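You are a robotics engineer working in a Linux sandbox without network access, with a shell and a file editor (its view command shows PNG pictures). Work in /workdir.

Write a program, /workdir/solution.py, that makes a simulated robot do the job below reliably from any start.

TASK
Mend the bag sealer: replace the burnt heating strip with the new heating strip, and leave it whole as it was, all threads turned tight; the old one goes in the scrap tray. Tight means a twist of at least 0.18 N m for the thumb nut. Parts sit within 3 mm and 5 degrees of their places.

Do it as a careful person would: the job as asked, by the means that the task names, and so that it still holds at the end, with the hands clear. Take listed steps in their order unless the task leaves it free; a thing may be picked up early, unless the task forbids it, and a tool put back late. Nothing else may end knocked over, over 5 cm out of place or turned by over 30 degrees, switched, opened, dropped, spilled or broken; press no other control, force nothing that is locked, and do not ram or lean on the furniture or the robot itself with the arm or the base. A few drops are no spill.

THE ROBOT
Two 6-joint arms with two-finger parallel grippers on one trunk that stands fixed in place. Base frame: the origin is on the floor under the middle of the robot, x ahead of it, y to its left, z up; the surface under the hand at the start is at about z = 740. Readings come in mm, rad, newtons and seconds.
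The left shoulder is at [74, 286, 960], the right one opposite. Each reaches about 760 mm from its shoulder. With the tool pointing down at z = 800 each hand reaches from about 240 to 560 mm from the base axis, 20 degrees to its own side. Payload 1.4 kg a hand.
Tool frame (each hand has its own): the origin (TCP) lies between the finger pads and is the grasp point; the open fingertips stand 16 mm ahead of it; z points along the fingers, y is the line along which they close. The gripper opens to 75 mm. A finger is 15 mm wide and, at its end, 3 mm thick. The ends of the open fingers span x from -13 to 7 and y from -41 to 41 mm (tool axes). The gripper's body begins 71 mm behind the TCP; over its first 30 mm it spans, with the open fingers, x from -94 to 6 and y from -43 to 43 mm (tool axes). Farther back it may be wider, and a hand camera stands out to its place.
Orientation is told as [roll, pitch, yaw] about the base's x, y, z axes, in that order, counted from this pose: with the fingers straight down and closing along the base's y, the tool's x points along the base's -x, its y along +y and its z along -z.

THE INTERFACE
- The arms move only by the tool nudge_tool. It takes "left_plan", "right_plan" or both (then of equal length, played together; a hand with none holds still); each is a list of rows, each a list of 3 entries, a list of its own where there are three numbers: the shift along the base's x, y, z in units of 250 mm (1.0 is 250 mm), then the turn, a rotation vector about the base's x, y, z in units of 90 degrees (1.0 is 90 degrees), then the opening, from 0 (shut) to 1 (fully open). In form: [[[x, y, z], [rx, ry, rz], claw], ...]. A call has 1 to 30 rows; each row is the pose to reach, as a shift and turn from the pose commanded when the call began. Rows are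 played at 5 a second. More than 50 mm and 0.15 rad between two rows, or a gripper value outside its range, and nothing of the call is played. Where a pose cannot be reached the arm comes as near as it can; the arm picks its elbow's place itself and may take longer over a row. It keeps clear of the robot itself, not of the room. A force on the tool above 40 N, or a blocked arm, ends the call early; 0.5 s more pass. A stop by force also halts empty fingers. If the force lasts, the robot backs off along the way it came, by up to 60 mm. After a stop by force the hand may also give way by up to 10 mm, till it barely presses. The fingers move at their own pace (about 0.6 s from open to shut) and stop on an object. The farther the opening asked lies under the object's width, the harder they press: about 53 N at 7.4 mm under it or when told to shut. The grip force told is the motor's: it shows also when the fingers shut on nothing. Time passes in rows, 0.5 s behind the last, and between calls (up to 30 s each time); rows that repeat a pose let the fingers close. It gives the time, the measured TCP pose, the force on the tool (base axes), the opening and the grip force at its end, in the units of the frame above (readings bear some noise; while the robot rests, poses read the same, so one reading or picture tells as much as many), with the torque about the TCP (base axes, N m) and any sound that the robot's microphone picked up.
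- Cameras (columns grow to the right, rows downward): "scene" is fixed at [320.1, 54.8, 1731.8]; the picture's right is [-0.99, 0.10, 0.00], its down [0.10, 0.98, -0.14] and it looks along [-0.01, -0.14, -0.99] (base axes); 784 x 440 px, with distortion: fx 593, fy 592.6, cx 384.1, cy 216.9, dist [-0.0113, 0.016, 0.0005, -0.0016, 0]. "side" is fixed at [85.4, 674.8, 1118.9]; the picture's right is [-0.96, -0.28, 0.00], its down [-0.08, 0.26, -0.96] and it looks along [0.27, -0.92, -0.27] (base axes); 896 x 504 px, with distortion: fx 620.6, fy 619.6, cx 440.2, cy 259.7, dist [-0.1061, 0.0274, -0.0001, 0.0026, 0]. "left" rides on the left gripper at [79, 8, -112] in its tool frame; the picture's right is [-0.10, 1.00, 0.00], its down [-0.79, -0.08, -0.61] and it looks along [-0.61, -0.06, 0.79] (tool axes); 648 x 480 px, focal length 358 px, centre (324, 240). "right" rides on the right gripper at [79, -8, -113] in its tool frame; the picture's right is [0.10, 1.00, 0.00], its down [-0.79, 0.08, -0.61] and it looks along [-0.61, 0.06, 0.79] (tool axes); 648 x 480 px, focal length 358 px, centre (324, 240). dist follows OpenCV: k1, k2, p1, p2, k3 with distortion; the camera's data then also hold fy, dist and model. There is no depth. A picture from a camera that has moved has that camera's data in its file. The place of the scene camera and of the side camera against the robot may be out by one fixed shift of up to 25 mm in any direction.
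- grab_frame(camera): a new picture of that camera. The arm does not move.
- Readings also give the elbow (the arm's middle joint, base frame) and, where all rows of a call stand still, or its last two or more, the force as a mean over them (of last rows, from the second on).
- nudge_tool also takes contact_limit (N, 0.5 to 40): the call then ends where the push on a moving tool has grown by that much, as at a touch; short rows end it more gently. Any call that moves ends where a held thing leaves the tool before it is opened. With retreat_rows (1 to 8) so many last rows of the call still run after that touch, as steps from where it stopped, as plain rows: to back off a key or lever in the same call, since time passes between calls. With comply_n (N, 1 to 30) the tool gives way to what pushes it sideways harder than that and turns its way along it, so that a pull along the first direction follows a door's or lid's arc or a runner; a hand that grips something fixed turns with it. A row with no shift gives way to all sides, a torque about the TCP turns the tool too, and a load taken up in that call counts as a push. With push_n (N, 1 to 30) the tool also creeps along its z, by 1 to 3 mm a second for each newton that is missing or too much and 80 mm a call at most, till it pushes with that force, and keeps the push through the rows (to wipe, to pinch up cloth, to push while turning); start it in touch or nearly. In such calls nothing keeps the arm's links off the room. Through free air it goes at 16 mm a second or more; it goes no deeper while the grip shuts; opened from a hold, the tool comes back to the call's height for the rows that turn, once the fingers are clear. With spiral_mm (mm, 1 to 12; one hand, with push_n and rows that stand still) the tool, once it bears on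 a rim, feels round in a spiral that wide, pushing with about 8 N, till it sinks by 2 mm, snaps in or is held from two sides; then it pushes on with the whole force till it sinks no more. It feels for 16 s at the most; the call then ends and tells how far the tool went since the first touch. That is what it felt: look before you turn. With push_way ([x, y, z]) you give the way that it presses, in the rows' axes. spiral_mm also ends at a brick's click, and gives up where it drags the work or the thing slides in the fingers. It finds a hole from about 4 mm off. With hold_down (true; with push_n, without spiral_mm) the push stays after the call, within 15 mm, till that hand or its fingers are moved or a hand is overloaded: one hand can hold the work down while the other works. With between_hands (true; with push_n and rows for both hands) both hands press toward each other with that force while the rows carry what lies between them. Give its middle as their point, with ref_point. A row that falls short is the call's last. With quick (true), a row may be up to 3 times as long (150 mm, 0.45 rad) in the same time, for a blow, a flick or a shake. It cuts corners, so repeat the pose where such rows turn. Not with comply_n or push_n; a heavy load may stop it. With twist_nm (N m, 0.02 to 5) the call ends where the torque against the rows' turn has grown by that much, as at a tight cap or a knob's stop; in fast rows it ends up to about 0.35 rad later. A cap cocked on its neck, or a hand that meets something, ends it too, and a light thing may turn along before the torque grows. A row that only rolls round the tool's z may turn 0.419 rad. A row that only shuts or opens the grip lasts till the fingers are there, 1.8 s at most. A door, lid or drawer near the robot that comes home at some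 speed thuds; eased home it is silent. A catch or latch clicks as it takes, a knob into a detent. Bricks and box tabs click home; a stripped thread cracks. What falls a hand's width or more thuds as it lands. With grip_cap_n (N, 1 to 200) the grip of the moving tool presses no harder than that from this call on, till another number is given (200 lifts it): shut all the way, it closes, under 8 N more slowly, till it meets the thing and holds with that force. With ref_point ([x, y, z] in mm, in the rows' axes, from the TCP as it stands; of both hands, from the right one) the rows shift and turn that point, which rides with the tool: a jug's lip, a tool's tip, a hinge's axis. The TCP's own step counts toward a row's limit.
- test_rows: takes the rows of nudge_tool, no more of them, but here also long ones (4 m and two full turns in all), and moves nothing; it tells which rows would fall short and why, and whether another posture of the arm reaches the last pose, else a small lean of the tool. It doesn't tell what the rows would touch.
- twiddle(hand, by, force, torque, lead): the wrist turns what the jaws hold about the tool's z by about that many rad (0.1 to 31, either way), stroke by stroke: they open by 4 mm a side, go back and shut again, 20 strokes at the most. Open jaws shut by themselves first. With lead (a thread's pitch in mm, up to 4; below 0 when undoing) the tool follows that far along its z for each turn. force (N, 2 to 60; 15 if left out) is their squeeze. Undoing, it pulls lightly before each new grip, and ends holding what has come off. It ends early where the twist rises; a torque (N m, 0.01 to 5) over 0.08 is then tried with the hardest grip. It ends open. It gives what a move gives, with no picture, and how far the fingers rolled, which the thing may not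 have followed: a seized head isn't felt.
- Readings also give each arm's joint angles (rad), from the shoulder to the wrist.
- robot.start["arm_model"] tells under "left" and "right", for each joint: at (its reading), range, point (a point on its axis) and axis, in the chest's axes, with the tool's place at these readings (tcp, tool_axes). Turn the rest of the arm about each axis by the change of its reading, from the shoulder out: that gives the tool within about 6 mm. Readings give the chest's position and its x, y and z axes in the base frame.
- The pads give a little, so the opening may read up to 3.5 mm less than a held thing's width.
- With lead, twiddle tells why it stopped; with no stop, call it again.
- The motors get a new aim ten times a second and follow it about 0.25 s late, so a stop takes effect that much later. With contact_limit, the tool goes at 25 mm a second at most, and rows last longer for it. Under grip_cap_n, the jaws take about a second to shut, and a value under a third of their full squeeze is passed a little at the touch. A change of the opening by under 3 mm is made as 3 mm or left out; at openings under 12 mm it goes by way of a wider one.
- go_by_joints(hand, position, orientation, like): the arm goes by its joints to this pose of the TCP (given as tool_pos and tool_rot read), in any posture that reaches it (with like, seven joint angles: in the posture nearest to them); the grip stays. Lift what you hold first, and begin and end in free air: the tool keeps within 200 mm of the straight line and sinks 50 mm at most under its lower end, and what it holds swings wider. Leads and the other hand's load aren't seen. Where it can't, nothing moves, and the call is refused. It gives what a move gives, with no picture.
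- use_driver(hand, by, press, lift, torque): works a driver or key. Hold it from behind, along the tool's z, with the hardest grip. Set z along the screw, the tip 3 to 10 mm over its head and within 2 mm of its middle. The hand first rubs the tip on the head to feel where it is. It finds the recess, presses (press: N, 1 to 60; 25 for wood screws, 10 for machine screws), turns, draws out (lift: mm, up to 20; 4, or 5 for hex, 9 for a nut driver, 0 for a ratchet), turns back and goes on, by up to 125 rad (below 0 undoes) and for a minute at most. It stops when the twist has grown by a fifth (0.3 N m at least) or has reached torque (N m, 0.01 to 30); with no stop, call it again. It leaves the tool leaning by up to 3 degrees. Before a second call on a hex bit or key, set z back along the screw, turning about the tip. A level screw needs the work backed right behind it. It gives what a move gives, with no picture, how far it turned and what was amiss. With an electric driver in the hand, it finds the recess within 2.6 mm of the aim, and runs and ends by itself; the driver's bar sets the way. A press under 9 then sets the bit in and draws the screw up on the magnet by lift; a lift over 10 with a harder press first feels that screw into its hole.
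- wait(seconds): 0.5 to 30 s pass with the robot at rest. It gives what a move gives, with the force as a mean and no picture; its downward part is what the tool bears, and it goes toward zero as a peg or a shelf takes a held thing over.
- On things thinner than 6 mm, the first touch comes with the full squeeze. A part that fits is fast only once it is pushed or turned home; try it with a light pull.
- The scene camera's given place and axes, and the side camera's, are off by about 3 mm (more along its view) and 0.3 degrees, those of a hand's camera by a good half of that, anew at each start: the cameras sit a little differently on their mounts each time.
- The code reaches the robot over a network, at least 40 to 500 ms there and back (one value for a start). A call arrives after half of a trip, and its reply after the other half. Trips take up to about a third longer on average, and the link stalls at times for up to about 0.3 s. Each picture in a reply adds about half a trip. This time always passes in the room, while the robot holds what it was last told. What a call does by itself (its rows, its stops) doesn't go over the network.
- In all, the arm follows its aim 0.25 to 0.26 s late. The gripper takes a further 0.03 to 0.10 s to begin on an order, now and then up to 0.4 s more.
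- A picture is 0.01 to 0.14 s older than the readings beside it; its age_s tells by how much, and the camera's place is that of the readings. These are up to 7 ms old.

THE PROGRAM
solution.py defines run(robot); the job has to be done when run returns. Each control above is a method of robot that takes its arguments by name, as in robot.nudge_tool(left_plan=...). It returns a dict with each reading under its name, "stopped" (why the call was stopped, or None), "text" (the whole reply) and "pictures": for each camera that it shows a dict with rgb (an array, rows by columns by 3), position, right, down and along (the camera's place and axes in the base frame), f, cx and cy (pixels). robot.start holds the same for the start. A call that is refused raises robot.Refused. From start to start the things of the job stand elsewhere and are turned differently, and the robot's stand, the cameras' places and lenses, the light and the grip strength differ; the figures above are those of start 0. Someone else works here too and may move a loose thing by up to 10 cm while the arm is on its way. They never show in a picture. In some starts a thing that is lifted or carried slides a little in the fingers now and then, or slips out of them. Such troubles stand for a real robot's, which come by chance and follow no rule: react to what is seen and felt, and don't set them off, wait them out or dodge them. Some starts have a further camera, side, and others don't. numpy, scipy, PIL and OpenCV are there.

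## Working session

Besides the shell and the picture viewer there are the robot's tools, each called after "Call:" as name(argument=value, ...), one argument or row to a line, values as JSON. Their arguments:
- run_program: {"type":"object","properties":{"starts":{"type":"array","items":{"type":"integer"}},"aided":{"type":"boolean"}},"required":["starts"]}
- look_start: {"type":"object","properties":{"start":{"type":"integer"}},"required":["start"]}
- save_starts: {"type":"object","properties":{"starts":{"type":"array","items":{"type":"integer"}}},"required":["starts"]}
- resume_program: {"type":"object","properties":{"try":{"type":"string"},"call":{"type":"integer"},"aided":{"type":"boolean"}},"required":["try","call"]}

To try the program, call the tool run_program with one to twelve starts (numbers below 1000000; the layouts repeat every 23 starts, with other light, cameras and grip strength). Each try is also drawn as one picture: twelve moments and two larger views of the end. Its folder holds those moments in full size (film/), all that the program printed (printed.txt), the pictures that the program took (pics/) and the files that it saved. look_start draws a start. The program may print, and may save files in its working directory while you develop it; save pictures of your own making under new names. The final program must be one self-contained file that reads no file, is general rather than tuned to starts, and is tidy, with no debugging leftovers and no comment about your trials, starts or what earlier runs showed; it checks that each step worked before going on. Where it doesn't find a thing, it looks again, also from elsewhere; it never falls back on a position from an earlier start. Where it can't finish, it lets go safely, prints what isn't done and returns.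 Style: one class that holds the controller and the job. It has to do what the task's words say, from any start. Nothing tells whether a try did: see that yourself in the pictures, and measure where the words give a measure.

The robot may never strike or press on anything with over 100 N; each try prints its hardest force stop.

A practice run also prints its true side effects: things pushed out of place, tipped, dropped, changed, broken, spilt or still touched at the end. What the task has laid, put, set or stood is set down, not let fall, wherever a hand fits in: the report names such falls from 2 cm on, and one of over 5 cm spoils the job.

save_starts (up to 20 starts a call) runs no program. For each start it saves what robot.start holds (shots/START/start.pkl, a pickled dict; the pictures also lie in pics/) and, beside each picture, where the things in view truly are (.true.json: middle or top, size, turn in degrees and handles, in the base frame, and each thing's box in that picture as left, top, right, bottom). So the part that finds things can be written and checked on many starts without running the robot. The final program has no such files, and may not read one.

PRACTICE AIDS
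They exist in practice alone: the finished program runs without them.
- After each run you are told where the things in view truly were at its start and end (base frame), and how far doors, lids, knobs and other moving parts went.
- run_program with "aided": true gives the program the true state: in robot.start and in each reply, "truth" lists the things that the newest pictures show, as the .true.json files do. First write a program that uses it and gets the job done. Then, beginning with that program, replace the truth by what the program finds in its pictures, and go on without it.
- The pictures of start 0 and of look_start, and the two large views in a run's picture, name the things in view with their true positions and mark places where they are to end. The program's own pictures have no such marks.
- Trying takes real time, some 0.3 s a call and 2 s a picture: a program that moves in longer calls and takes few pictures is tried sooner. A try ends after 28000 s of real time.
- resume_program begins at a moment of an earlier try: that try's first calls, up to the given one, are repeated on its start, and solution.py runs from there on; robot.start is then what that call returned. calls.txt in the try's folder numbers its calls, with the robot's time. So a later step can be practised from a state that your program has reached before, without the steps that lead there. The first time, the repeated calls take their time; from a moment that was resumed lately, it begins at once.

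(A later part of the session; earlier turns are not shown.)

```bash
cd /workdir; wc -l src/*; cat src/c_job.py
```

```text
   428 src/a_vision.py
    88 src/b_arm.py
  1139 src/c_job.py
   101 src/d_run.py
   155 src/z_dev.py
  1911 total


# ---------------------------------------------------------------- the job

def part(title, pattern, model, half, depth, seat, catch, grips):
    """What is known of a part.

    half: half its length and width; depth: its height; seat: its place on the sealer;
    catch: how high over its seat it is when a stud begins to enter it.
    """
    is_round, radius = half[0] == half[1], max(half[1], depth / 2)
    xs = np.linspace(radius - half[0], half[0] - radius, 1 if radius == half[0] else 12)
    return SimpleNamespace(
        title=title, model=model, pattern=pattern, round=is_round, half=half, depth=depth, seat=frame(seat),
        catch=catch, grips=grips, opening=37 if half[1] > 12 else min(2 * half[1] + 11, 32),
        hole=np.array([0 if is_round else -STUD_X, 0, -depth / 2]),
        balls=np.array([(x, 0, -depth / 2, radius) for x in xs]),
        hull=box((-half[0], half[0]), (-half[1], half[1]), (-depth, 0)))


def bar_grips(depth):
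    """Ways to hold a bar near its hole at -x, the best first. Only level ones can set it on the studs."""
    ways = [(lean, 0) for lean in (0, 10, -10, 20, 30)]
    ways += [(0, side * tilt) for tilt in (10, 15, 20, 24, 28) for side in (1, -1)]
    return [hand_pose((35 - STUD_X, 0, 2 - depth + 0.12 * abs(tilt)), 0, lean, tilt) for lean, tilt in ways]


def attitudes(thing, material, colour):
    """The ways in which a part may lie, each described like a part: upright, on its side and on its back."""
    (a, b), c = thing.half, thing.depth / 2
    side, back = ((c, b), drum(0, a, (-c, c))[:, ::-1]), ((a, b), drum(0, a, (-c, c)))
    if not thing.round:
        side, back = ((a, c), box((-a, a), (-c, c), (-b, b))), ((a, b), box((-a, a), (-b, b), (-c, c)))
    ways = [thing]
    for half, corners in (side, back):
        depth = np.ptp(corners[:, 2])
        grips = [hand_pose((0, 0, -depth / 2), 0, lean) @ frame((0, 0, 4)) for lean in (-10, 25, -30, 40, 10)]
        pattern, model = slab(material, *half, 10, thing.pattern.cell), contour_model(corners - depth / 2 * UP, colour)
        ways.append(part(thing.title, pattern, model, half, depth, (0, 0, 0), 0,
                         grips if thing.round else bar_grips(min(depth, 14))))
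    return ways


def hinged(hole, tilt, yaw):
    """The turn of a part about its hole that lifts its far end and swings it sideways."""
    return frame(hole, turn([0, 0, yaw]) @ turn([0, -tilt, 0])) @ frame(-hole)


def sloped(point, yaw, slope):
    """The pose of a part whose x rises at that angle."""
    return flat(point, yaw) @ frame(axes=turn([0, -slope, 0]))


def is_tilted(tool):
    return abs(tool[2, 1]) > 7 * DEG


def lead(angle):
    return PITCH * angle / (2 * np.pi)


def nut_grip(lean, tilt=0):
    return hand_pose((-1, 0, 5 * np.sin(lean * DEG) + 0.12 * abs(tilt) - 10.5), 0, lean, tilt)


TURNING_GRIPS = [nut_grip(lean) for lean in (15, 10, 20, 25, 5, 30, 0, 35)]
NUT_GRIPS = TURNING_GRIPS + [nut_grip(42), nut_grip(-15)] + [    # the further ones get a nut out of a corner
    nut_grip(lean, side * tilt) for tilt in (12, 20) for lean in (40, 25, 10) for side in (1, -1)]
PARTS = dict(
    old=part("burnt strip", PATTERNS["old"], old_strip_model, (118, 7), 9, (0, 0, 9), 21, bar_grips(9)),
    new=part("new strip", PATTERNS["new"], new_strip_model, (118, 7), 9, (0, 0, 9), 21, bar_grips(9)),
    cover=part("strip cover", PATTERNS["cover"], cover_model, (123, 12), 11, (0, 0, 12), 12.5, bar_grips(11)),
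    rear=part("rear nut", PATTERNS["nut"], nut_model, (13, 13), 14, (-STUD_X, 0, 26), 9.5, NUT_GRIPS),
    front=part("front nut", PATTERNS["nut"], nut_model, (13, 13), 14, (STUD_X, 0, 26), 9.5, NUT_GRIPS))
ATTITUDES = {name: attitudes(PARTS[name], *looks) for name, looks in dict(
    old=("burnt", DARK), new=("cream", CREAM), cover=("steel", ANY), rear=("dark", DARK), front=("dark", DARK)).items()}
NUTS = ("front", "rear")
HOME = {"left": hand_pose((230, 400, 975), 0.4), "right": hand_pose((235, -340, 975), 0)}
HOVER, OVER_STUDS = 28.0, 42.0
BACK = frame((0, 0, -50))    # a tool pose drawn back from what it holds
SINK = 12.0                  # how far a hole is sent down over the top of its stud
TIGHT = 0.33                 # N m; well over the twist asked, since friction blurs the reading
WORK_AREA = (375, -50), (245, 590)    # its middle, and half its depth and width
TRAYS = ("spares", "scrap")
TRAY_WALLS = ([((-160, y - 2, -4), (160, y + 2, 12)) for y in (-53, 53)]
              + [((x - 2, -55, -4), (x + 2, 55, 12)) for x in (-158, 158)])
SCRAP_SPOTS = ((0, 0, 0), (0, 20, 0), (0, -20, 0), (0, 0, 10), (0, 0, -10),    # x, y and degrees in the tray
               (20, 20, 0), (20, -20, 0), (-20, 20, 0), (-20, -20, 0))


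class Setback(Exception):
    """A step went wrong and can be tried again."""


TROUBLES = Setback, ValueError, cv2.error    # the last two come of a picture that gives nothing to work on


class Mender:
    """The controller and the job."""

    def __init__(self, robot):
        self.robot, self.state = robot, robot.start
        self.opening = dict(left=75.0, right=75.0)
        self.sent = {hand: self.reading(hand) for hand in SIDE}    # the reading that the last command stands for
        self.camera = {hand: inv(self.reading(hand)) @ make_view(robot.start["pictures"][hand]).pose for hand in SIDE}
        self.mount = {hand: np.zeros(3) for hand in SIDE}    # how far each hand's camera sits from its given place
        self.correction = np.eye(4)                          # from the scene camera's given place to its true one
        self.anchor = None                                   # the sealer's pose when that was last worked out
        # Each arm's joint offsets, then the sealer's x, y and yaw, with their covariance.
        self.belief = np.zeros(15)
        self.doubt = np.diag(np.r_[np.tile([1.2, 1.5, 1.8, 2.5, 1.5, 3.0], 2) * DEG, 0, 0, 0] ** 2)
        self.parts = dict(PARTS)                             # each part in its present attitude
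        self.lying = {}                                      # poses of the trays and of the loose parts
        self.fitted = {"old": 0.0, "cover": 0.0, "rear": 0.0, "front": 0.0}    # each one's height over its seat
        self.tight = set()                                   # the nuts that have been put back and tightened
        self.held = None
        self.stray = None                                    # a part that has slipped and lies where it fell
        self.last = {}                                       # where each loose part was last seen or held
        self.searched = []                                   # where a close look didn't find the fallen part
        self.reserved = {}                                   # spots kept free for bars that are still on the sealer
        self.overviews = []
        self.surveyed = False
        self.tries = 0                                       # how often the present step has gone wrong

    # ------------------------------------------------------------ where the hands and the things are

    def reading(self, hand):
        axes = Rotation.from_euler("xyz", self.state[f"{hand}_tool_rot"]).as_matrix() @ DOWN
        return frame(self.state[f"{hand}_tool_pos"], axes)

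    def bent(self, hand, reading, belief=None):
        first = 0 if hand == "left" else 6
        return bend(hand, reading, (self.belief if belief is None else belief)[first:first + 6])

    def tool(self, hand):
        reading = self.reading(hand)
        return self.bent(hand, reading) @ reading

    def aim(self, hand):
        return self.bent(hand, self.sent[hand]) @ self.sent[hand]

    def as_read(self, hand, pose):
        return inv(self.bent(hand, inv(self.bent(hand, pose)) @ pose)) @ pose

    def sealer(self, belief=None):
        x, y, yaw = (self.belief if belief is None else belief)[12:]
        return flat((x, y, TABLE + RAIL), yaw)

    def place_of(self, name):
        if name in self.fitted:
            return raised(self.sealer() @ self.parts[name].seat, self.fitted[name])
        return self.lying[name]

    def sealer_blocks(self):
        sealer = self.sealer()
        return [(sealer, (-188, -43, -RAIL), (132, 43, -2)), (sealer, (-110, 0, -65), (60, 54, -25)),
                (sealer, (-194, -32, 0), (-152, 32, 50)),
                (sealer @ frame((-172, 0, 37), turn([0, 40 * DEG, 0])), (-340, -26, -24), (0, 26, 26))]

    def blocks(self, but=(), studs=False):
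        """What stands in the way, the table first, apart from the parts named."""
        parts = [name for name in [*self.fitted, *self.lying] if name in PARTS and name not in but]
        return ([(np.eye(4), (0, -900, 0), (1000, 900, TABLE - 2))] + self.sealer_blocks()
                + [(self.place_of(name), self.parts[name].hull[0], self.parts[name].hull[-1]) for name in parts]
                + [(self.lying[tray], low, high) for tray in TRAYS if tray in self.lying for low, high in TRAY_WALLS]
                + [(self.sealer(), (x - 3, -3, 0), (x + 3, 3, STUD_TOP)) for x in (-STUD_X, STUD_X) if studs])

    def room(self, hand, pose, opening, blocks):
        """How far the arm keeps from the things at a pose; below 0 also where it can't get."""
        ease = linkage(hand, pose)[2]
        if ease < -25:
            return ease
        reading = self.as_read(hand, pose)
        ease = min(linkage(hand, reading)[2], gap(arm_balls(hand, reading, opening)[:-5], BODY))
        return ease if ease < 0 else gap(arm_balls(hand, pose, opening), blocks)

    # ------------------------------------------------------------ moving

    def play(self, hand, poses, openings=None, touching=False, **options):
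        """Take a hand through poses, five a second. Returns why the robot stopped, if it did.

        What the hand falls short in free air is made up for from the next move on: wholly after a
        long move, where it is sag, and in part after a short one, where it is mostly friction.
        """
        openings = np.broadcast_to(self.opening[hand] if openings is None else openings, len(poses))
        self.opening[hand] = float(openings[-1])
        for first in range(0, len(poses), 22):
            sent, aims = self.sent[hand], [self.as_read(hand, pose) for pose in poses[first:first + 22]]
            steps = [step_to(sent, aim) for aim in aims]
            rows = [[(step[:3] / 250).tolist(), (step[3:] / (90 * DEG)).tolist(), float(opening) / 75]
                    for step, opening in zip(steps, openings[first:])]
            try:
                self.state = self.robot.nudge_tool(**{f"{hand}_plan": rows}, **options)
            except self.robot.Refused as refusal:
                raise Setback(f"the {hand} arm refused a move: {refusal}") from refusal
            share = np.r_[np.full(3, min(1, 0.4 + np.linalg.norm(steps[-1][:3]) / 120)), 1, 1, 1]
            share = 1 if self.state["stopped"] else 0 if touching else share
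            self.sent[hand] = stepped(aims[-1], share * step_to(aims[-1], self.reading(hand)))
            if self.state["stopped"]:
                break
        self.check_grip()
        return self.state["stopped"]

    def check_grip(self):
        if self.held and self.state[f"{self.held.hand}_grip_width"] < 2 * self.parts[self.held.name].half[1] - 6.5:
            self.last[self.held.name] = self.tool(self.held.hand) @ self.held.pose
            self.stray, self.held = self.held.name, None
            self.lying.pop(self.stray, None)
            raise Setback(f"the {self.parts[self.stray].title} slipped out of the fingers")

    def go(self, hand, pose, opening=None, step=35.0, **options):
        return self.play(hand, between(self.aim(hand), pose, step) + [pose], opening, **options)

    def off(self, hand, pose):
        """From the fingertips to where they would be at a pose."""
        return at(pose, TIP) - at(self.tool(hand), TIP)

    def settle(self, hand, pose, within, opening=None, step=12.0):
        for _ in range(4):
            self.go(hand, pose, opening, step)
            if np.linalg.norm(self.off(hand, pose)[:2]) < within:
                break

    def set_fingers(self, hand, opening):
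        self.play(hand, [self.aim(hand)] * 3, opening, True)

    def rise(self, hand, height, step):
        """Raise a hand from where it is; close to the robot's body, also away from that."""
        tool = self.tool(hand)
        self.go(hand, frame((0.5 * height * (tool[0, 3] < 205), 0, height)) @ tool, step=step)

    def aloft(self, hand, pose):
        """The pose lifted over the sealer, and drawn in as far as the arm needs for that."""
        pose = raised(pose, max(0, TABLE + RAIL + 70 - at(pose, TIP)[2]))
        inward = np.array([60, 300 * SIDE[hand], pose[2, 3]]) - pose[:3, 3]
        ways = [frame(inward * k / np.linalg.norm(inward)) @ pose for k in range(0, 120, 10)]
        return next((way for way in ways if linkage(hand, self.as_read(hand, way))[2] > 0), pose)

    def route(self, hand, start, goal, opening, held):
        """The shortest way through free air that has room, else the roomiest one, as poses; or None."""
        blocks = self.blocks([held.name] if held else [], True)

        def room(pose):
            least = self.room(hand, pose, opening, blocks)
            if held:
                balls = self.parts[held.name].balls.copy()
                balls[:, :3] = at(pose @ held.pose, balls[:, :3])
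                least = min(least, gap(balls, blocks + BODY) + 4)
            return least

        def wanted(pose):
            """The hand strays by a centimetre on its way, but hardly when it goes straight up or down."""
            return min(22, *(there + 0.6 * np.linalg.norm(step_to(end, pose) * (1, 1, 0, 60, 60, 60))
                             for end, there in ends))

        side, ends = SIDE[hand], [(end, room(end) - 2) for end in (start, goal)]
        up, over = self.aloft(hand, start), self.aloft(hand, goal)
        inward = flat((60, 300 * side, 0), -0.4 * side) @ frame((-60, -300 * side, 0))
        hubs = [hand_pose((x, y, 930), yaw)
                for x, y in ((310, 150 * side), (300, 300 * side), (330, 0), self.belief[12:14])
                for yaw in (-0.5 * side, yaw_of(goal) + np.pi, yaw_of(start) + np.pi)] + [inward @ up, inward @ over]
        best = (-np.inf, None)
        for stops in [[goal], [up, goal], [over, goal], [up, over, goal]] + [[up, hub, over, goal] for hub in hubs]:
            legs = list(zip([start] + stops, stops))
            rooms = np.array([(room(pose), wanted(pose)) for leg in legs for pose in between(*leg, 15)])
            spare = (rooms[:, 0] - rooms[:, 1]).min()
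            if rooms[:, 0].min() > min(0, ends[0][1]) and spare > best[0] + 1:
                best = spare, [pose for leg in legs for pose in between(*leg) + [leg[1]]]
            if best[0] >= 0:
                break
        return best[1]

    def travel(self, hand, goal, opening=None, alone=True):
< truncated lines 280-880 >
...:
        """A way to take a toppled nut and, at a free spot, a leaning pose from which it falls onto its next face."""
        thing, blocks, spots = self.parts[name], self.blocks([name])[1:], list(self.free_spots(name, self.lying[name]))
        for take in self.holds(name, [self.lying[name]], thing.grips):
            lean = np.arcsin(take.grip[0, 2])
            angle = -75 * DEG * np.sign(lean) if thing.round else 55 * DEG * np.sign(facing @ take.pose[:3, 0])
            if not -36 < (lean + angle) / DEG < 46:
                continue
            height = thing.half[0] * np.sin(abs(angle)) + thing.depth / 2 * (np.cos(angle) - 2)
            for spot, yaw in product(spots[::len(spots) // 60 + 1], np.arange(0, 360, 45) * DEG):
                pose = sloped(spot[:3, 3] + height * UP, yaw, angle) @ frame(thing.depth / 2 * UP)
                if (self.room(take.hand, pose @ take.grip, thing.opening, blocks) > 18
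                        and self.can_carry(name, take, pose)):
                    return SimpleNamespace(take=take, pose=pose, spot=spot)
        return None

    def way_to_pass(self, name):
        """A way to take a toppled bar, and the poses in which the hands hold it together from two of its sides."""
        thing, blocks = self.parts[name], self.blocks([name], True)
        roll = (90 if thing.depth == PARTS[name].depth else 45) * DEG
        for take, z, x, yaw, lean in product(self.holds(name, [self.lying[name]], thing.grips[:5]),
                                             (900, 950, 1000), (350, 300, 400), (0, 15, -15), (15, 0, 30)):
            sides = {hand: flat((x, 0, z), yaw * DEG) @ frame(axes=turn([-roll * SIDE[hand], 0, 0])) for hand in SIDE}
            pose = sides[OTHER[take.hand]] @ frame(PARTS[name].depth / 2 * UP)
            tools = {take.hand: sides[take.hand] @ frame(thing.depth / 2 * UP) @ take.grip,
                     OTHER[take.hand]: pose @ hand_pose((60, 0, -PARTS[name].depth - 2), 0, lean)}
            left, right = (arm_balls(hand, tools[hand], 50) for hand in SIDE)
            if ((np.linalg.norm(left[:, None, :3] - right[:, :3], axis=-1) - left[:, 3:] - right[:, 3]).min() > 20
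                    and all(min(linkage(hand, tool)[2], self.room(hand, tool, 50, blocks)) > 20
                            for hand in SIDE for tool in (tools[hand], tools[hand] @ BACK))):
                return SimpleNamespace(take=take, pose=pose, tools=tools)
        return None

    def pass_over(self, way):
        """Give the held bar to the other hand, which takes it by the face that may be its top."""
        name, giver, taker = self.held.name, self.held.hand, OTHER[self.held.hand]
        self.travel(giver, way.tools[giver])
        self.settle(giver, way.tools[giver], 3)
        self.travel(taker, way.tools[taker] @ BACK, 50, alone=False)
        self.settle(taker, way.tools[taker], 3)
        taken = self.shut_on(PARTS[name], taker)
        if taken:
            self.parts[name] = PARTS[name]
            self.hold(name, taker, way.pose)
            self.stray = name
        free = giver if taken else taker
        self.set_fingers(free, 50)
        self.go(free, way.tools[free] @ BACK, step=12.0)
        if not taken:
            raise Setback(f"the {taker} hand missed the {PARTS[name].title}")

    def recover(self):
        """Move the fallen part to a free spot, and turn it over on the way if it has toppled."""
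        name = self.stray
        facing = self.examine(name)
        way = not self.is_fit(name) and (self.way_to_roll(name, facing) if name in NUTS else self.way_to_pass(name))
        if not way:
            level_holds = [SimpleNamespace(hand=hand, grip=self.parts[name].grips[0]) for hand in SIDE]
            return self.park(name, self.ways_to_goal(name) if self.is_fit(name) else level_holds)
        self.grasp(name, way.take.hand, self.approach(name, way.take))
        self.lift()
        if name in NUTS:
            self.put(way.pose)
            self.lying[name] = way.spot
        else:
            self.pass_over(way)
            self.set_aside()

    # ------------------------------------------------------------ nuts

    def swing(self, plan, point, yaw, opening, pace=0.22, **options):
        """Set the fingers, then turn the hand about a nut's axis to a yaw, by so many radians a row."""
        middle = (plan.low + plan.high) / 2
        now = middle + wrap(yaw_of(self.aim(plan.hand) @ inv(plan.grip)) - middle)
        yaws = np.linspace(now, yaw, int(abs(yaw - now) / pace) + 2)[1:]
        poses = [self.aim(plan.hand)] + [flat(point, each) @ plan.grip for each in [*yaws, yaw]]
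        stopped = self.play(plan.hand, poses, opening, opening < 26, quick=pace > 0.14, **options)
        if opening < 26 and self.state[f"{plan.hand}_grip_width"] < 21:
            raise Setback("the fingers missed the nut")
        return stopped

    def comes_off(self, name, hand, pose):
        """Pull lightly at the gripped nut at that pose, and tell whether it has left its stud; it is then held."""
        before, aim = self.tool(hand), self.aim(hand)
        for pull, rise in ((10, 2.5), (18, 9)):
            self.go(hand, raised(aim, pull), step=2.5, touching=True)
            if -self.off(hand, before)[2] < rise:
                self.go(hand, aim, step=4.0, touching=True)
                return False
        self.hold(name, hand, self.tool(hand) @ inv(before) @ pose)
        del self.fitted[name]
        return True

    def unscrew(self, name):
        """Turn a nut off its stud and put it on the table."""
        plan = self.plan_turning(name)
        hand, thing = plan.hand, self.parts[name]
        self.reserve_spots()
        _, spot = self.way_to_park(name, [plan])
        point = self.approach(name, plan)[:3, 3]
        if self.fitted[name] == THREAD:    # it has fallen back, and jams unless the thread takes it first
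            self.swing(plan, point, plan.high, thing.opening)
            self.swing(plan, point, plan.low, 17)
            self.fitted[name] -= lead(plan.high - plan.low)
        for _ in range(60):
            self.swing(plan, point, plan.low, thing.opening)
            rise = min(lead(plan.high - plan.low), THREAD - self.fitted[name])
            self.fitted[name] += rise
            point = point + rise * UP
            self.swing(plan, point, plan.high, 17)
            if self.fitted[name] > THREAD - 0.4 and self.comes_off(name, hand, flat(point, plan.high)):
                self.go(hand, raised(plan.pose @ plan.grip, HOVER + THREAD))
                return self.put(spot)
        raise Setback(f"the {thing.title} doesn't come off")

    def start_nut(self, name, plan):
        """Set the held nut on its stud and give it a first turn. Returns the middle of its seat."""
        self.travel(plan.hand, raised(plan.pose, HOVER) @ inv(self.held.pose))
        goal = self.onto_stud(self.sight(plan.pose), 0)
        seat = goal[:3, 3] - self.held_off(goal)[0] * (1, 1, 0)
        self.swing(SimpleNamespace(**{**vars(plan), "grip": inv(self.held.pose)}), seat - 2 * UP, plan.low, 0, 0.09)
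        self.held, self.fitted[name] = None, THREAD
        return seat

    def moment(self, hand):
        return self.state[f"{hand}_moment"][2]

    def takes_twist(self, plan, point, twist):
        """Turn the nut on in small steps, and tell whether the reading of its twist comes up to that much."""
        self.swing(plan, point, plan.high, self.parts["front"].opening)
        for yaw in np.arange(plan.high, plan.low, -4 * DEG)[1:16]:
            self.swing(plan, point, yaw, 17)
            if self.moment(plan.hand) > twist:
                return True
        return False

    def screw_on(self, name):
        """Put a nut back and turn it tight."""
        plan, thing = self.plan_turning(name), self.parts[name]
        if name in self.fitted:
            seat = self.approach(name, plan)[:3, 3] - self.fitted[name] * UP
        else:
            self.fetch(name, [plan])
            seat = self.start_nut(name, plan)
        idle, twist = [], TIGHT
        for stroke in range(80):
            self.swing(plan, seat + self.fitted[name] * UP, plan.high, thing.opening)
            self.fitted[name] = max(0.0, self.fitted[name] - lead(plan.high - plan.low))
            point = seat + self.fitted[name] * UP
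            stopped = self.swing(plan, point - (0 if stroke else 5) * UP, plan.low, 17, twist_nm=0.2)
            if stroke == 1 and self.comes_off(name, plan.hand, flat(point, plan.low)):
                raise Setback(f"the thread doesn't take the {thing.title}")
            friction = max(0.0, np.median(idle)) if len(idle) > 2 else 0.05
            if not stopped and self.moment(plan.hand) < friction + 0.2:
                idle.append(self.moment(plan.hand))
            elif self.takes_twist(plan, point, friction + twist):
                self.let_go(plan.hand, thing.opening)
                self.tight.add(name)
                return
            elif not self.fitted[name]:
                twist = max(0.24, twist - 0.04)
        raise Setback(f"the {thing.title} doesn't get tight")

    # ------------------------------------------------------------ onto the studs

    def sight(self, goal):
        """Look at the held part and the sealer together. Returns the goal on the sealer as the hand has it."""
        thing, view = self.parts[self.held.name], self.look(self.held.hand)
        if not self.see_held(view):
            raise Setback(f"the {thing.title} sits askew in the fingers")
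        seat = self.see_sealer(view) @ thing.seat
        yaw = yaw_of(goal) + (0 if thing.round else wrap(2 * (yaw_of(seat) - yaw_of(goal))) / 2)
        return level(seat @ flat((0, 0, 0), yaw - yaw_of(seat)), thing.hole)

    def held_off(self, goal):
        """From the held part to a goal: the shift of its near hole, and the turn."""
        pose, hole = self.tool(self.held.hand) @ self.held.pose, self.parts[self.held.name].hole
        return at(goal, hole) - at(pose, hole), wrap(yaw_of(goal) - yaw_of(pose))

    def over(self, goal, height, tilt=0.0, yaw=0.0):
        """The held part's pose with its near hole that high over a goal, and its far end lifted and turned."""
        return raised(goal, height) @ hinged(self.parts[self.held.name].hole, tilt, yaw)

    def carry(self, poses, **options):
        """Take the held part through poses."""
        hand, poses = self.held.hand, [pose @ inv(self.held.pose) for pose in poses]
        return self.play(hand, between(self.aim(hand), poses[0], 3.0) + poses[1:] + poses[-1:], **options)

    def onto_stud(self, goal, tilt):
        """Bring the held part's near hole down over its stud. Returns the goal, seen anew.

        The aim is corrected on the way down, as the joints' friction then stays the same. A part that
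        bears on the stud sticks there, so after a miss it is lifted and aimed a little aside.
        """
        thing = self.parts[self.held.name]
        look = (lambda pose: pose) if thing.round else self.sight
        for attempt in range(18):
            aside = frame(0.75 * np.sqrt(max(0, attempt - 1)) * turn([0, 0, 2.4 * attempt])[:, 0])
            for height in (13, 9, 6, 3)[bool(attempt):]:
                self.carry([aside @ self.over(goal, thing.catch + height, tilt)])
                goal = look(goal) if height == 9 else goal
            if np.linalg.norm(self.held_off(aside @ goal)[0][:2]) < 1.3 or attempt % 3 == 2:
                self.carry([aside @ self.over(goal, thing.catch - 7, tilt)], touching=True)
                if -self.held_off(goal)[0][2] < thing.catch - 1:
                    self.carry([self.over(goal, thing.catch - SINK, tilt)], touching=True)
                    goal = look(goal)
                    off = self.held_off(goal)[0]
                    if -off[2] < thing.catch - (2.5 if thing.round else 5.5) and np.linalg.norm(off[:2]) < 4:
                        return goal
            self.carry([self.over(goal, thing.catch + 18, tilt)], touching=True)
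            goal = self.sight(goal) if thing.round else goal
        raise Setback(f"the {thing.title} doesn't go onto its stud")

    def onto_studs(self, goal):
        """Set the held bar on the studs: the near hole first, then, once it is in line, the far one.

        Returns the goal, seen anew.
        """
        tilt, height, trim = 5 * DEG, self.parts[self.held.name].catch - SINK, 0.0
        goal = self.onto_stud(self.sight(goal), tilt)
        for _ in range(6):
            astray = self.held_off(goal)[1]
            if abs(astray) < 0.2 * DEG:
                break
            trim += 0.8 * astray
            self.carry([self.over(goal, height, tilt, trim)], touching=True)
            goal = self.sight(goal)
        lowering = [self.over(goal, height, each, trim) for each in np.linspace(tilt, 0.5 * DEG, 6)]
        feeling = [self.over(goal, height, (0.5 - 2.5 * k) * DEG, (2 - k) * DEG * np.sin(3 * np.pi * k))
                   for k in np.linspace(0, 1, 19)[1:]]
        self.carry(lowering + feeling, touching=True)
        self.carry([self.over(goal, -3, -0.5 * DEG)], touching=True)
        return self.sight(goal)

    def is_seated(self, seat, pose):
        """Whether both holes of a bar at that pose are down on the studs."""
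        holes = box((-STUD_X, STUD_X), (0,), (0,))
        off = at(inv(seat) @ pose, holes) - holes
        return abs(off[:, :2]).max() < 4 and off[:, 2].max() < 5

    def check_seat(self, name, pose):
        """From its far end, see that a bar lies flat at that pose; if it doesn't, note where it is."""
        thing = self.parts[name]
        view = self.look_at("front" if pose[:3, 0] @ self.sealer()[:3, 0] > 0 else "rear")
        seat = self.see_sealer(view) @ thing.seat
        seat = seat @ flat((0, 0, 0), np.pi * (seat[:3, 0] @ pose[:3, 0] < 0))
        guesses = [seat @ hinged(thing.hole, tilt, 0) for tilt in (0, thing.catch / 2 / STUD_X)]
        found = max((locate(view, thing.model, guess, (1, 1, 1, 0.5, 2, 3), thing.hole, 2, 4) for guess in guesses),
                    key=lambda found: found.share)
        if found.share < 0.55 or not self.is_seated(seat, found.pose):
            del self.fitted[name]
            self.lying[name], self.stray = found.pose, name
            raise Setback(f"the {thing.title} isn't down on both studs")

    def install(self, name):
        """Put a bar onto the studs."""
        end = self.fetch(name, self.ways_to_goal(name))
        for _ in range(3):
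            self.travel(end.hand, raised(end.pose, OVER_STUDS) @ inv(self.held.pose))
            goal = self.onto_studs(end.pose)
            if self.is_seated(goal, self.tool(end.hand) @ self.held.pose):
                self.fitted[name] = 0.0
                self.let_go(end.hand, self.parts[name].opening)
                return self.check_seat(name, goal)
            self.rise(end.hand, OVER_STUDS, 4.0)
        raise Setback(f"the {self.parts[name].title} doesn't go down on both studs")
```

```bash
cd /workdir; sed -n 278,600p src/c_job.py
```

```text
        if opening and opening < self.opening[hand] - 10:
            self.set_fingers(hand, opening)
        held = self.held if self.held and self.held.hand == hand else None
        width = 2 * self.parts[held.name].half[1] if held else max(self.opening[hand], opening or 0)
        poses = self.route(hand, self.aim(hand), goal, width, held)
        if not poses:
            raise Setback(f"no free way for the {hand} hand")
        if self.play(hand, poses, opening) or np.linalg.norm(self.off(hand, goal)) > 20:
            raise Setback(f"the {hand} arm was stopped on its way")

    def lower(self, hand, pose):
        """Go down to a pose, pressing with a few newtons at most. Returns how far above it the hand came to rest."""
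        extra = 0
        for _ in range(3):
            self.go(hand, raised(pose, -extra), step=4.0, touching=True, contact_limit=15)
            above = -self.off(hand, pose)[2]
            if above < 1.8 or extra >= 8:
                break
            extra = min(8, extra + above)
        return above

    # ------------------------------------------------------------ seeing

    def look(self, hand):
        view = make_view(self.robot.grab_frame(camera=hand)["pictures"][hand])
        view.hand, view.reading = hand, view.pose @ inv(self.camera[hand])
        self.aim_view(view)
        view.blind |= shade(view, [at(view.tool, hull) for hull in finger_hulls(self.state[f"{hand}_grip_width"])], 3)
        return view

    def aim_view(self, view):
        view.tool = self.bent(view.hand, view.reading) @ view.reading
        view.pose = view.tool @ frame(self.mount[view.hand]) @ self.camera[view.hand]

    def find_mount(self, hand):
        """Measure how the hand's camera sits, by where it sees the open fingertips."""
        view = make_view(self.robot.grab_frame(camera=hand)["pictures"][hand])
        view.pose = self.camera[hand]
        model = finger_model(self.state[f"{hand}_grip_width"])
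        found = locate(view, model, np.eye(4), (2, 2, 2, 0.01, 0.01, 0.01), span=4)
        if found.share > 0.3:
            self.mount[hand] = -found.pose[:3, 3]

    def sealer_edges(self):
        bar = next((name for name in ("cover", "new", "old") if name in self.fitted), None)
        return sealer_model(bar, {end: 26 + self.fitted[name] if name in self.fitted else None
                                  for end, name in ((-1, "rear"), (1, "front"))}, "old" in self.fitted)

    def see_sealer(self, view, span=8):
        """Find the sealer in a hand's view and learn the arm's offsets from it. Returns its pose in that view."""
        guess, hand = self.sealer(), view.hand
        about = np.array([np.clip(at(inv(guess), view.tool[:3, 3])[0], -STUD_X, STUD_X), 0, 0])
        few_edges = "cover" in self.fitted and "old" not in self.fitted
        spread = (15, 15, 0.5, 0.2, 0.2, 4) if few_edges else (15, 15, 6, 3, 3, 4)
        found = locate(view, self.sealer_edges(), guess, spread, about, span, min(span // 5, 8))
        if found.share < 0.6:
            if span < 30:
                return self.see_sealer(view, 32)
            raise Setback("the sealer isn't where it was")
        as_read = inv(self.bent(hand, view.reading)) @ found.pose

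        def miss(belief):
            seen = self.bent(hand, view.reading, belief) @ as_read
            return twist(frame(-about) @ inv(self.sealer(belief)) @ seen @ frame(about))

        now = miss(self.belief)
        slopes = np.column_stack([(miss(self.belief + 1e-5 * e) - now) / 1e-5 for e in np.eye(15)])
        noise = found.doubt + np.diag(np.r_[0.6, 0.6, 0.8, np.full(3, 0.25 * DEG)] ** 2)
        self.doubt += np.diag(np.r_[np.full(12, 0.03 * DEG), 0.2, 0.2, 0.05 * DEG] ** 2)
        if now @ np.linalg.solve(slopes @ self.doubt @ slopes.T + noise, now) > 30:
            self.doubt[12:, 12:] += np.diag([20, 20, 5 * DEG]) ** 2
        gain = self.doubt @ slopes.T @ np.linalg.inv(slopes @ self.doubt @ slopes.T + noise)
        self.belief -= gain @ now
        self.doubt -= gain @ slopes @ self.doubt
        self.aim_view(view)
        return self.bent(hand, view.reading) @ as_read

    def match_part(self, view, name, guess, span):
        """Fit a part that lies near the guess, by the end that is under the hand.

        A fallen one may lie aslant. The bare outline of a toppled one tells little of its
        distance, so it is kept at the height and slope of the guess.
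        """
        thing = self.parts[name]
        about = (min(0, 28 - thing.half[0]), 0, 0)
        spin, swing = (0.01, 0) if thing.round else (5, span // 4) if about[0] else (90, 3 * span)
        slack = (8, 10, 5) if name == self.stray else (2.5, 0.6, 0.6)
        found = locate(view, thing.model, guess, (15, 15, *slack, spin), about, span, swing)
        if thing is not PARTS[name]:
            pose, eye = guess @ flat((0, 0, 0), yaw_of(found.pose) - yaw_of(guess)), view.pose[:3, 3]
            ray, offset = at(found.pose, about) - eye, at(pose, about) - eye
            found.pose = frame(ray * offset[2] / ray[2] - offset) @ pose
        return found

    def see_part(self, view, name, guess):
        for span in (8, 30):
            found = self.match_part(view, name, guess, span)
            if found.share > 0.6:
                return found.pose
        raise Setback(f"the {self.parts[name].title} isn't where it was")

    def see_held(self, view):
        """Measure how the part sits in the fingers, and hide it from what else is sought in the view.

        It is taken to sit about as it was grasped, unless a pose further from that fits clearly better.
        Tells whether it was found.
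        """
        held, thing = self.held, self.parts[self.held.name]
        guess, about = view.tool @ held.grasped, at(inv(held.grasped), TIP)
        priors = ([(1.5, 0.6, 1, 1, 1.5, 0.01), (6, 0.8, 5, 2, 15, 0.01)] if thing.round else
                  [(3, 0.5, 1.5, 1.5, 1.2, 0.3), (15, 0.6, 4, 2, 10, 0.6)])
        found, slid = (locate(view, thing.model, guess, spread, about, 2 * spread[0]) for spread in priors)
        if slid.share > max(found.share + 0.1, 0.55):
            found, held.grasped = slid, inv(view.tool) @ slid.pose
        if found.share > 0.45:
            held.pose = inv(view.tool) @ found.pose
        view.blind |= shade(view, [at(view.tool @ held.pose, drum(0, 13, (-14, 0)) if thing.round else thing.hull)])
        return found.share > 0.45

    def look_at(self, end, height=45, swing=0, inward=0):
        """A view of the sealer's front or rear end, by the hand on that side."""
        hand, nut = "left" if end == "front" else "right", at(self.sealer(), self.parts[end].seat[:3, 3])
        yaw = np.arctan2(nut[1] - 300 * SIDE[hand], nut[0] - 60)
        for back in range(inward, 200, 10):
            way = hand_pose(nut + height * UP - back * turn([0, 0, yaw])[:, 0], yaw - swing * DEG * SIDE[hand], 15)
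            if self.room(hand, way, 75, self.blocks()) > 15:
                self.travel(hand, way, 75)
                return self.look(hand)
        raise Setback(f"the sealer's {end} end is out of reach")

    def go_home(self):
        for hand in SIDE:
            if np.linalg.norm(self.off(hand, HOME[hand])) > 30:
                self.travel(hand, HOME[hand], alone=False)

    def look_down(self):
        """The scene camera's view, with the arms and what they hold marked as hidden."""
        view = make_view(self.robot.grab_frame(camera="scene")["pictures"]["scene"])
        view.pose = self.correction @ view.pose
        for hand in SIDE:
            balls = arm_balls(hand, self.tool(hand), 75)
            view.blind |= shade(view, [ball[:3] + box(*[(-ball[3], ball[3])] * 3) for ball in balls])
        if self.held:
            view.blind |= shade(view, [at(self.tool(self.held.hand) @ self.held.pose, self.parts[self.held.name].hull)])
        return view

    def other_views(self, moving):
        """Further views of the table: the scene camera's again and, if they may move, the hands' from above it."""
        yield self.look_down()
        for hand in SIDE if moving else ():
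            for x, y in ((270, 420), (290, 250), (290, 80), (430, 250), (430, 80), (400, -80)):
                station = hand_pose((x, y * SIDE[hand], 930), np.arctan2((y - 300) * SIDE[hand], x - 60), 20)
                if self.room(hand, station, 75, self.blocks()) > 25:
                    self.travel(hand, station, 75)
                    yield self.look(hand)

    def spot_sealer(self, view):
        """The sealer's pose in a view of the table, or None."""
        yaws = np.arange(0, 360, 4) * DEG
        for place in search(view, PATTERNS["sealer"], TABLE + RAIL, (450, -100), (200, 280), yaws):
            found = locate(view, self.sealer_edges(), place, (10, 10, 12, 0.3, 0.3, 3), span=10, swing=3)
            if found.share > 0.4:
                return found.pose
        return None

    def spot_tray(self, view, name):
        """A tray's pose in a view of the table, or None."""
        places = search(view, PATTERNS[name], TABLE + 12, (370, 0), (230, 420), np.arange(0, 180, 2) * DEG)
        return raised(places[0], -8) if places else None

    def tray_moved(self, name):
        """Whether a tray's colour shows beside the place where it was."""
        tray = self.lying[name]
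        places, maps, seen = top_view(self.look_down(), TABLE + 10, tray[:2, 3], 300, 5)
        beyond = (abs(at(inv(tray), places)[..., :2]) - (160, 55)).max(-1)
        return (maps[PATTERNS[name].zones[0][0]] * seen)[(beyond > 12) & (beyond < 110)].sum() * 5 ** 2 > 1000

    def floor_at(self, point):
        """The height of what a loose part lies on there."""
        trays = [self.lying[name] for name in TRAYS if name in self.lying]
        return TABLE + 4 * any(np.all(abs(at(inv(tray), point)[:2]) < (160, 55)) for tray in trays)

    def rest(self, name, pose):
        """How a loose part comes to lie at about that pose, on whatever is under it."""
        thing = self.parts[name]
        xs = np.linspace(-1, 1, 61) * (1 if thing.round else thing.half[0])
        points = at(pose, np.outer(xs, (1, 0, 0)))
        tops = np.full(len(xs), self.floor_at(pose[:3, 3]))
        for block, low, high in self.blocks([name]):
            local = at(inv(block), points)[:, :2]
            under = np.all((local > low[:2]) & (local < high[:2]), axis=1) & (block[2, 2] > 0.99)
            tops[under] = np.maximum(tops[under], block[2, 3] + high[2])
        slope = 0 if thing.round else min(np.linspace(-0.6, 0.6, 121), key=lambda slope: (tops - slope * xs).max())
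        foot = *pose[:2, 3], (tops - slope * xs).max()
        return sloped(foot, yaw_of(pose), np.arctan(slope)) @ frame(thing.depth * UP)

    def spot_part(self, view, name):
        """What may be a loose part in a view of the table; of like ones, that nearest to where it was scores best.

        One that has fallen may also lean on the sealer or lie on it, and needn't be upright.
        """
        fallen, attitude = name == self.stray, self.parts[name]
        others = [at(self.place_of(other), thing.hull) for other, thing in self.parts.items()
                  if other in self.lying or other in self.fitted and thing.round] + self.searched * fallen
        body = [at(pose, box(*zip(low, high))) for pose, low, high in self.sealer_blocks()]
        matches = []
        for thing, height in product(ATTITUDES[name], (2, RAIL / 2, RAIL + 5)) if fallen else [(attitude, 2)]:
            self.parts[name] = thing
            hidden = shade(view, others + body[0 if height == 2 else 2:], 0)
            open_view = SimpleNamespace(**{**vars(view), "blind": view.blind | hidden})
            for place in search(open_view, thing.pattern, TABLE + height + thing.depth, *WORK_AREA,
                                [0] if thing.round else np.arange(0, 180, max(2, 200 // thing.half[0])) * DEG):
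                guess = self.rest(name, place)
                if abs(guess[2, 3] - place[2, 3]) < 25:
                    found = locate(open_view, thing.model, guess, (5, 5, 0.5, 0.1, 0.1, 2),
                                   span=6, swing=0 if thing.round else 2)
                    share = found.share * min(1, 2.5 * found.visible)
                    distance = np.linalg.norm((found.pose - self.last.get(name, found.pose))[:2, 3])
                    if share > (0.6 if thing.round else 0.35):
                        matches.append(SimpleNamespace(
                            thing=thing, pose=found.pose, sure=share > 0.55 and (fallen or distance < 140),
                            score=share + 0.3 * (thing is PARTS[name]) - 0.12 * np.log(10 + distance)))
        self.parts[name] = attitude
        return matches

    def find_part(self, name):
        """Find a loose part. A weak match, or one far from where it lay, counts only once all views are tried."""
        if name in self.lying:
            self.last[name] = self.lying.pop(name)
        matches = []
        for view in chain(self.overviews, self.other_views(True)):
            matches += self.spot_part(view, name)
            if any(match.sure for match in matches):
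                break
        if not matches:
            self.searched = []
            raise Setback(f"the {self.parts[name].title} isn't to be seen")
        best = max(matches, key=lambda match: (match.sure, match.score))
        self.parts[name], self.lying[name] = best.thing, best.pose

    def find_tray(self, name):
        self.lying[name] = self.seek(f"{name} tray", lambda view: self.spot_tray(view, name))

    def seek(self, title, spot, moving=True):
        """A thing's pose, from the first view in which that function spots it."""
        for view in chain(self.overviews, self.other_views(moving)):
            pose = spot(view)
            if pose is not None:
                return pose
        raise Setback(f"the {title} isn't to be seen")

    def look_over(self):
        """With both hands out of the way, take each camera's view of the table. Returns the sealer's pose there."""
        self.go_home()
        self.overviews = [self.look_down()] + [self.look(hand) for hand in SIDE]
        return self.seek("sealer", self.spot_sealer, False)

    def find_sealer(self):
        """Find the sealer, and by it the scene camera's place.

        At first, and after it has moved, close looks at both its ends tell how the arms are off.
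        """
        seen, ends = self.look_over(), box((-STUD_X, STUD_X), (0,), (0,))
        if self.anchor is None or abs(at(seen, ends) - at(self.anchor, ends))[:, :2].max() > 6:
            self.belief[12:] = *seen[:2, 3], yaw_of(seen)
            self.doubt[12:, 12:] += np.diag([25, 25, DEG]) ** 2
            for end in NUTS:
                self.see_sealer(self.look_at(end, 70, 15 * (self.tries % 3), 30 + 10 * (self.tries % 4)), 60)
                self.see_sealer(self.look_at(end, 45, 35 - 10 * (self.tries % 4)), 32)
            seen = self.look_over()
        self.anchor = self.sealer()
        change = self.anchor @ inv(level(seen, (0, 0, 0)))
        self.correction, self.overviews[0].pose = change @ self.correction, change @ self.overviews[0].pose

    def find_things(self):
        """Find the sealer, the trays and the loose parts anew."""
        self.find_sealer()
        for name in TRAYS:
            self.find_tray(name)
        for name in sorted(PARTS.keys() - self.fitted.keys(), key=lambda name: (name == self.stray, name)):
            self.find_part(name)
        if self.stray in NUTS:    # it may have fallen back onto its stud
            seat = self.sealer() @ self.parts[self.stray].seat
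            if np.linalg.norm((self.lying[self.stray] - seat)[:3, 3]) < 9:
                del self.lying[self.stray]
                self.fitted[self.stray], self.stray = THREAD, None

    def survey(self):
        """Find the things, and learn how the cameras and the arms are off."""
        for hand in SIDE:
            self.play(hand, between(self.tool(hand), HOME[hand]) + [HOME[hand]], 75)
            self.find_mount(hand)
        self.find_things()
        self.surveyed = True

    # ------------------------------------------------------------ planning

    def hover(self, name, pose):
        """How high a part has to be over that pose to be carried freely."""
        return OVER_STUDS if pose[2, 3] > TABLE + RAIL and not self.parts[name].round else HOVER

    def room_at_part(self, hand, name, pose, grip, opening):
        """The room that a hand has around a part and above it, the table apart."""
        blocks = self.blocks(PARTS if pose[2, 3] > TABLE + RAIL else [name], name == self.stray)[1:]
        room, above = self.room(hand, pose @ grip, opening, blocks), raised(pose @ grip, self.hover(name, pose))
        return room if room < 0 else min(room, self.room(hand, above, opening, blocks))

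    def way_to_hold(self, hand, name, pose, grip, margin=1.5):
        """Of the equal turns of a part at a pose, a roomy one in which the hand can hold it by that grip, or None."""
        ways, best = [pose @ flat((0, 0, 0), np.pi * k) for k in (0, 1)], None
        if self.parts[name].round:
            yaw = np.arctan2(pose[1, 3] - 300 * SIDE[hand], pose[0, 3] - 60)
            ways = [flat(pose[:3, 3], yaw + k * DEG) for k in (0, 20, -20, 40, -40, 60, -60, 80, -80, 100, -100)]
        for way in ways:
            room = self.room_at_part(hand, name, way, grip, self.parts[name].opening)
            if room > margin:
                best, margin = way, room
                if room > 12:
                    break
        return best

    def holds(self, name, poses, grips):
        """Each (hand, grip, pose) by which a part can be held at one of the poses."""
```

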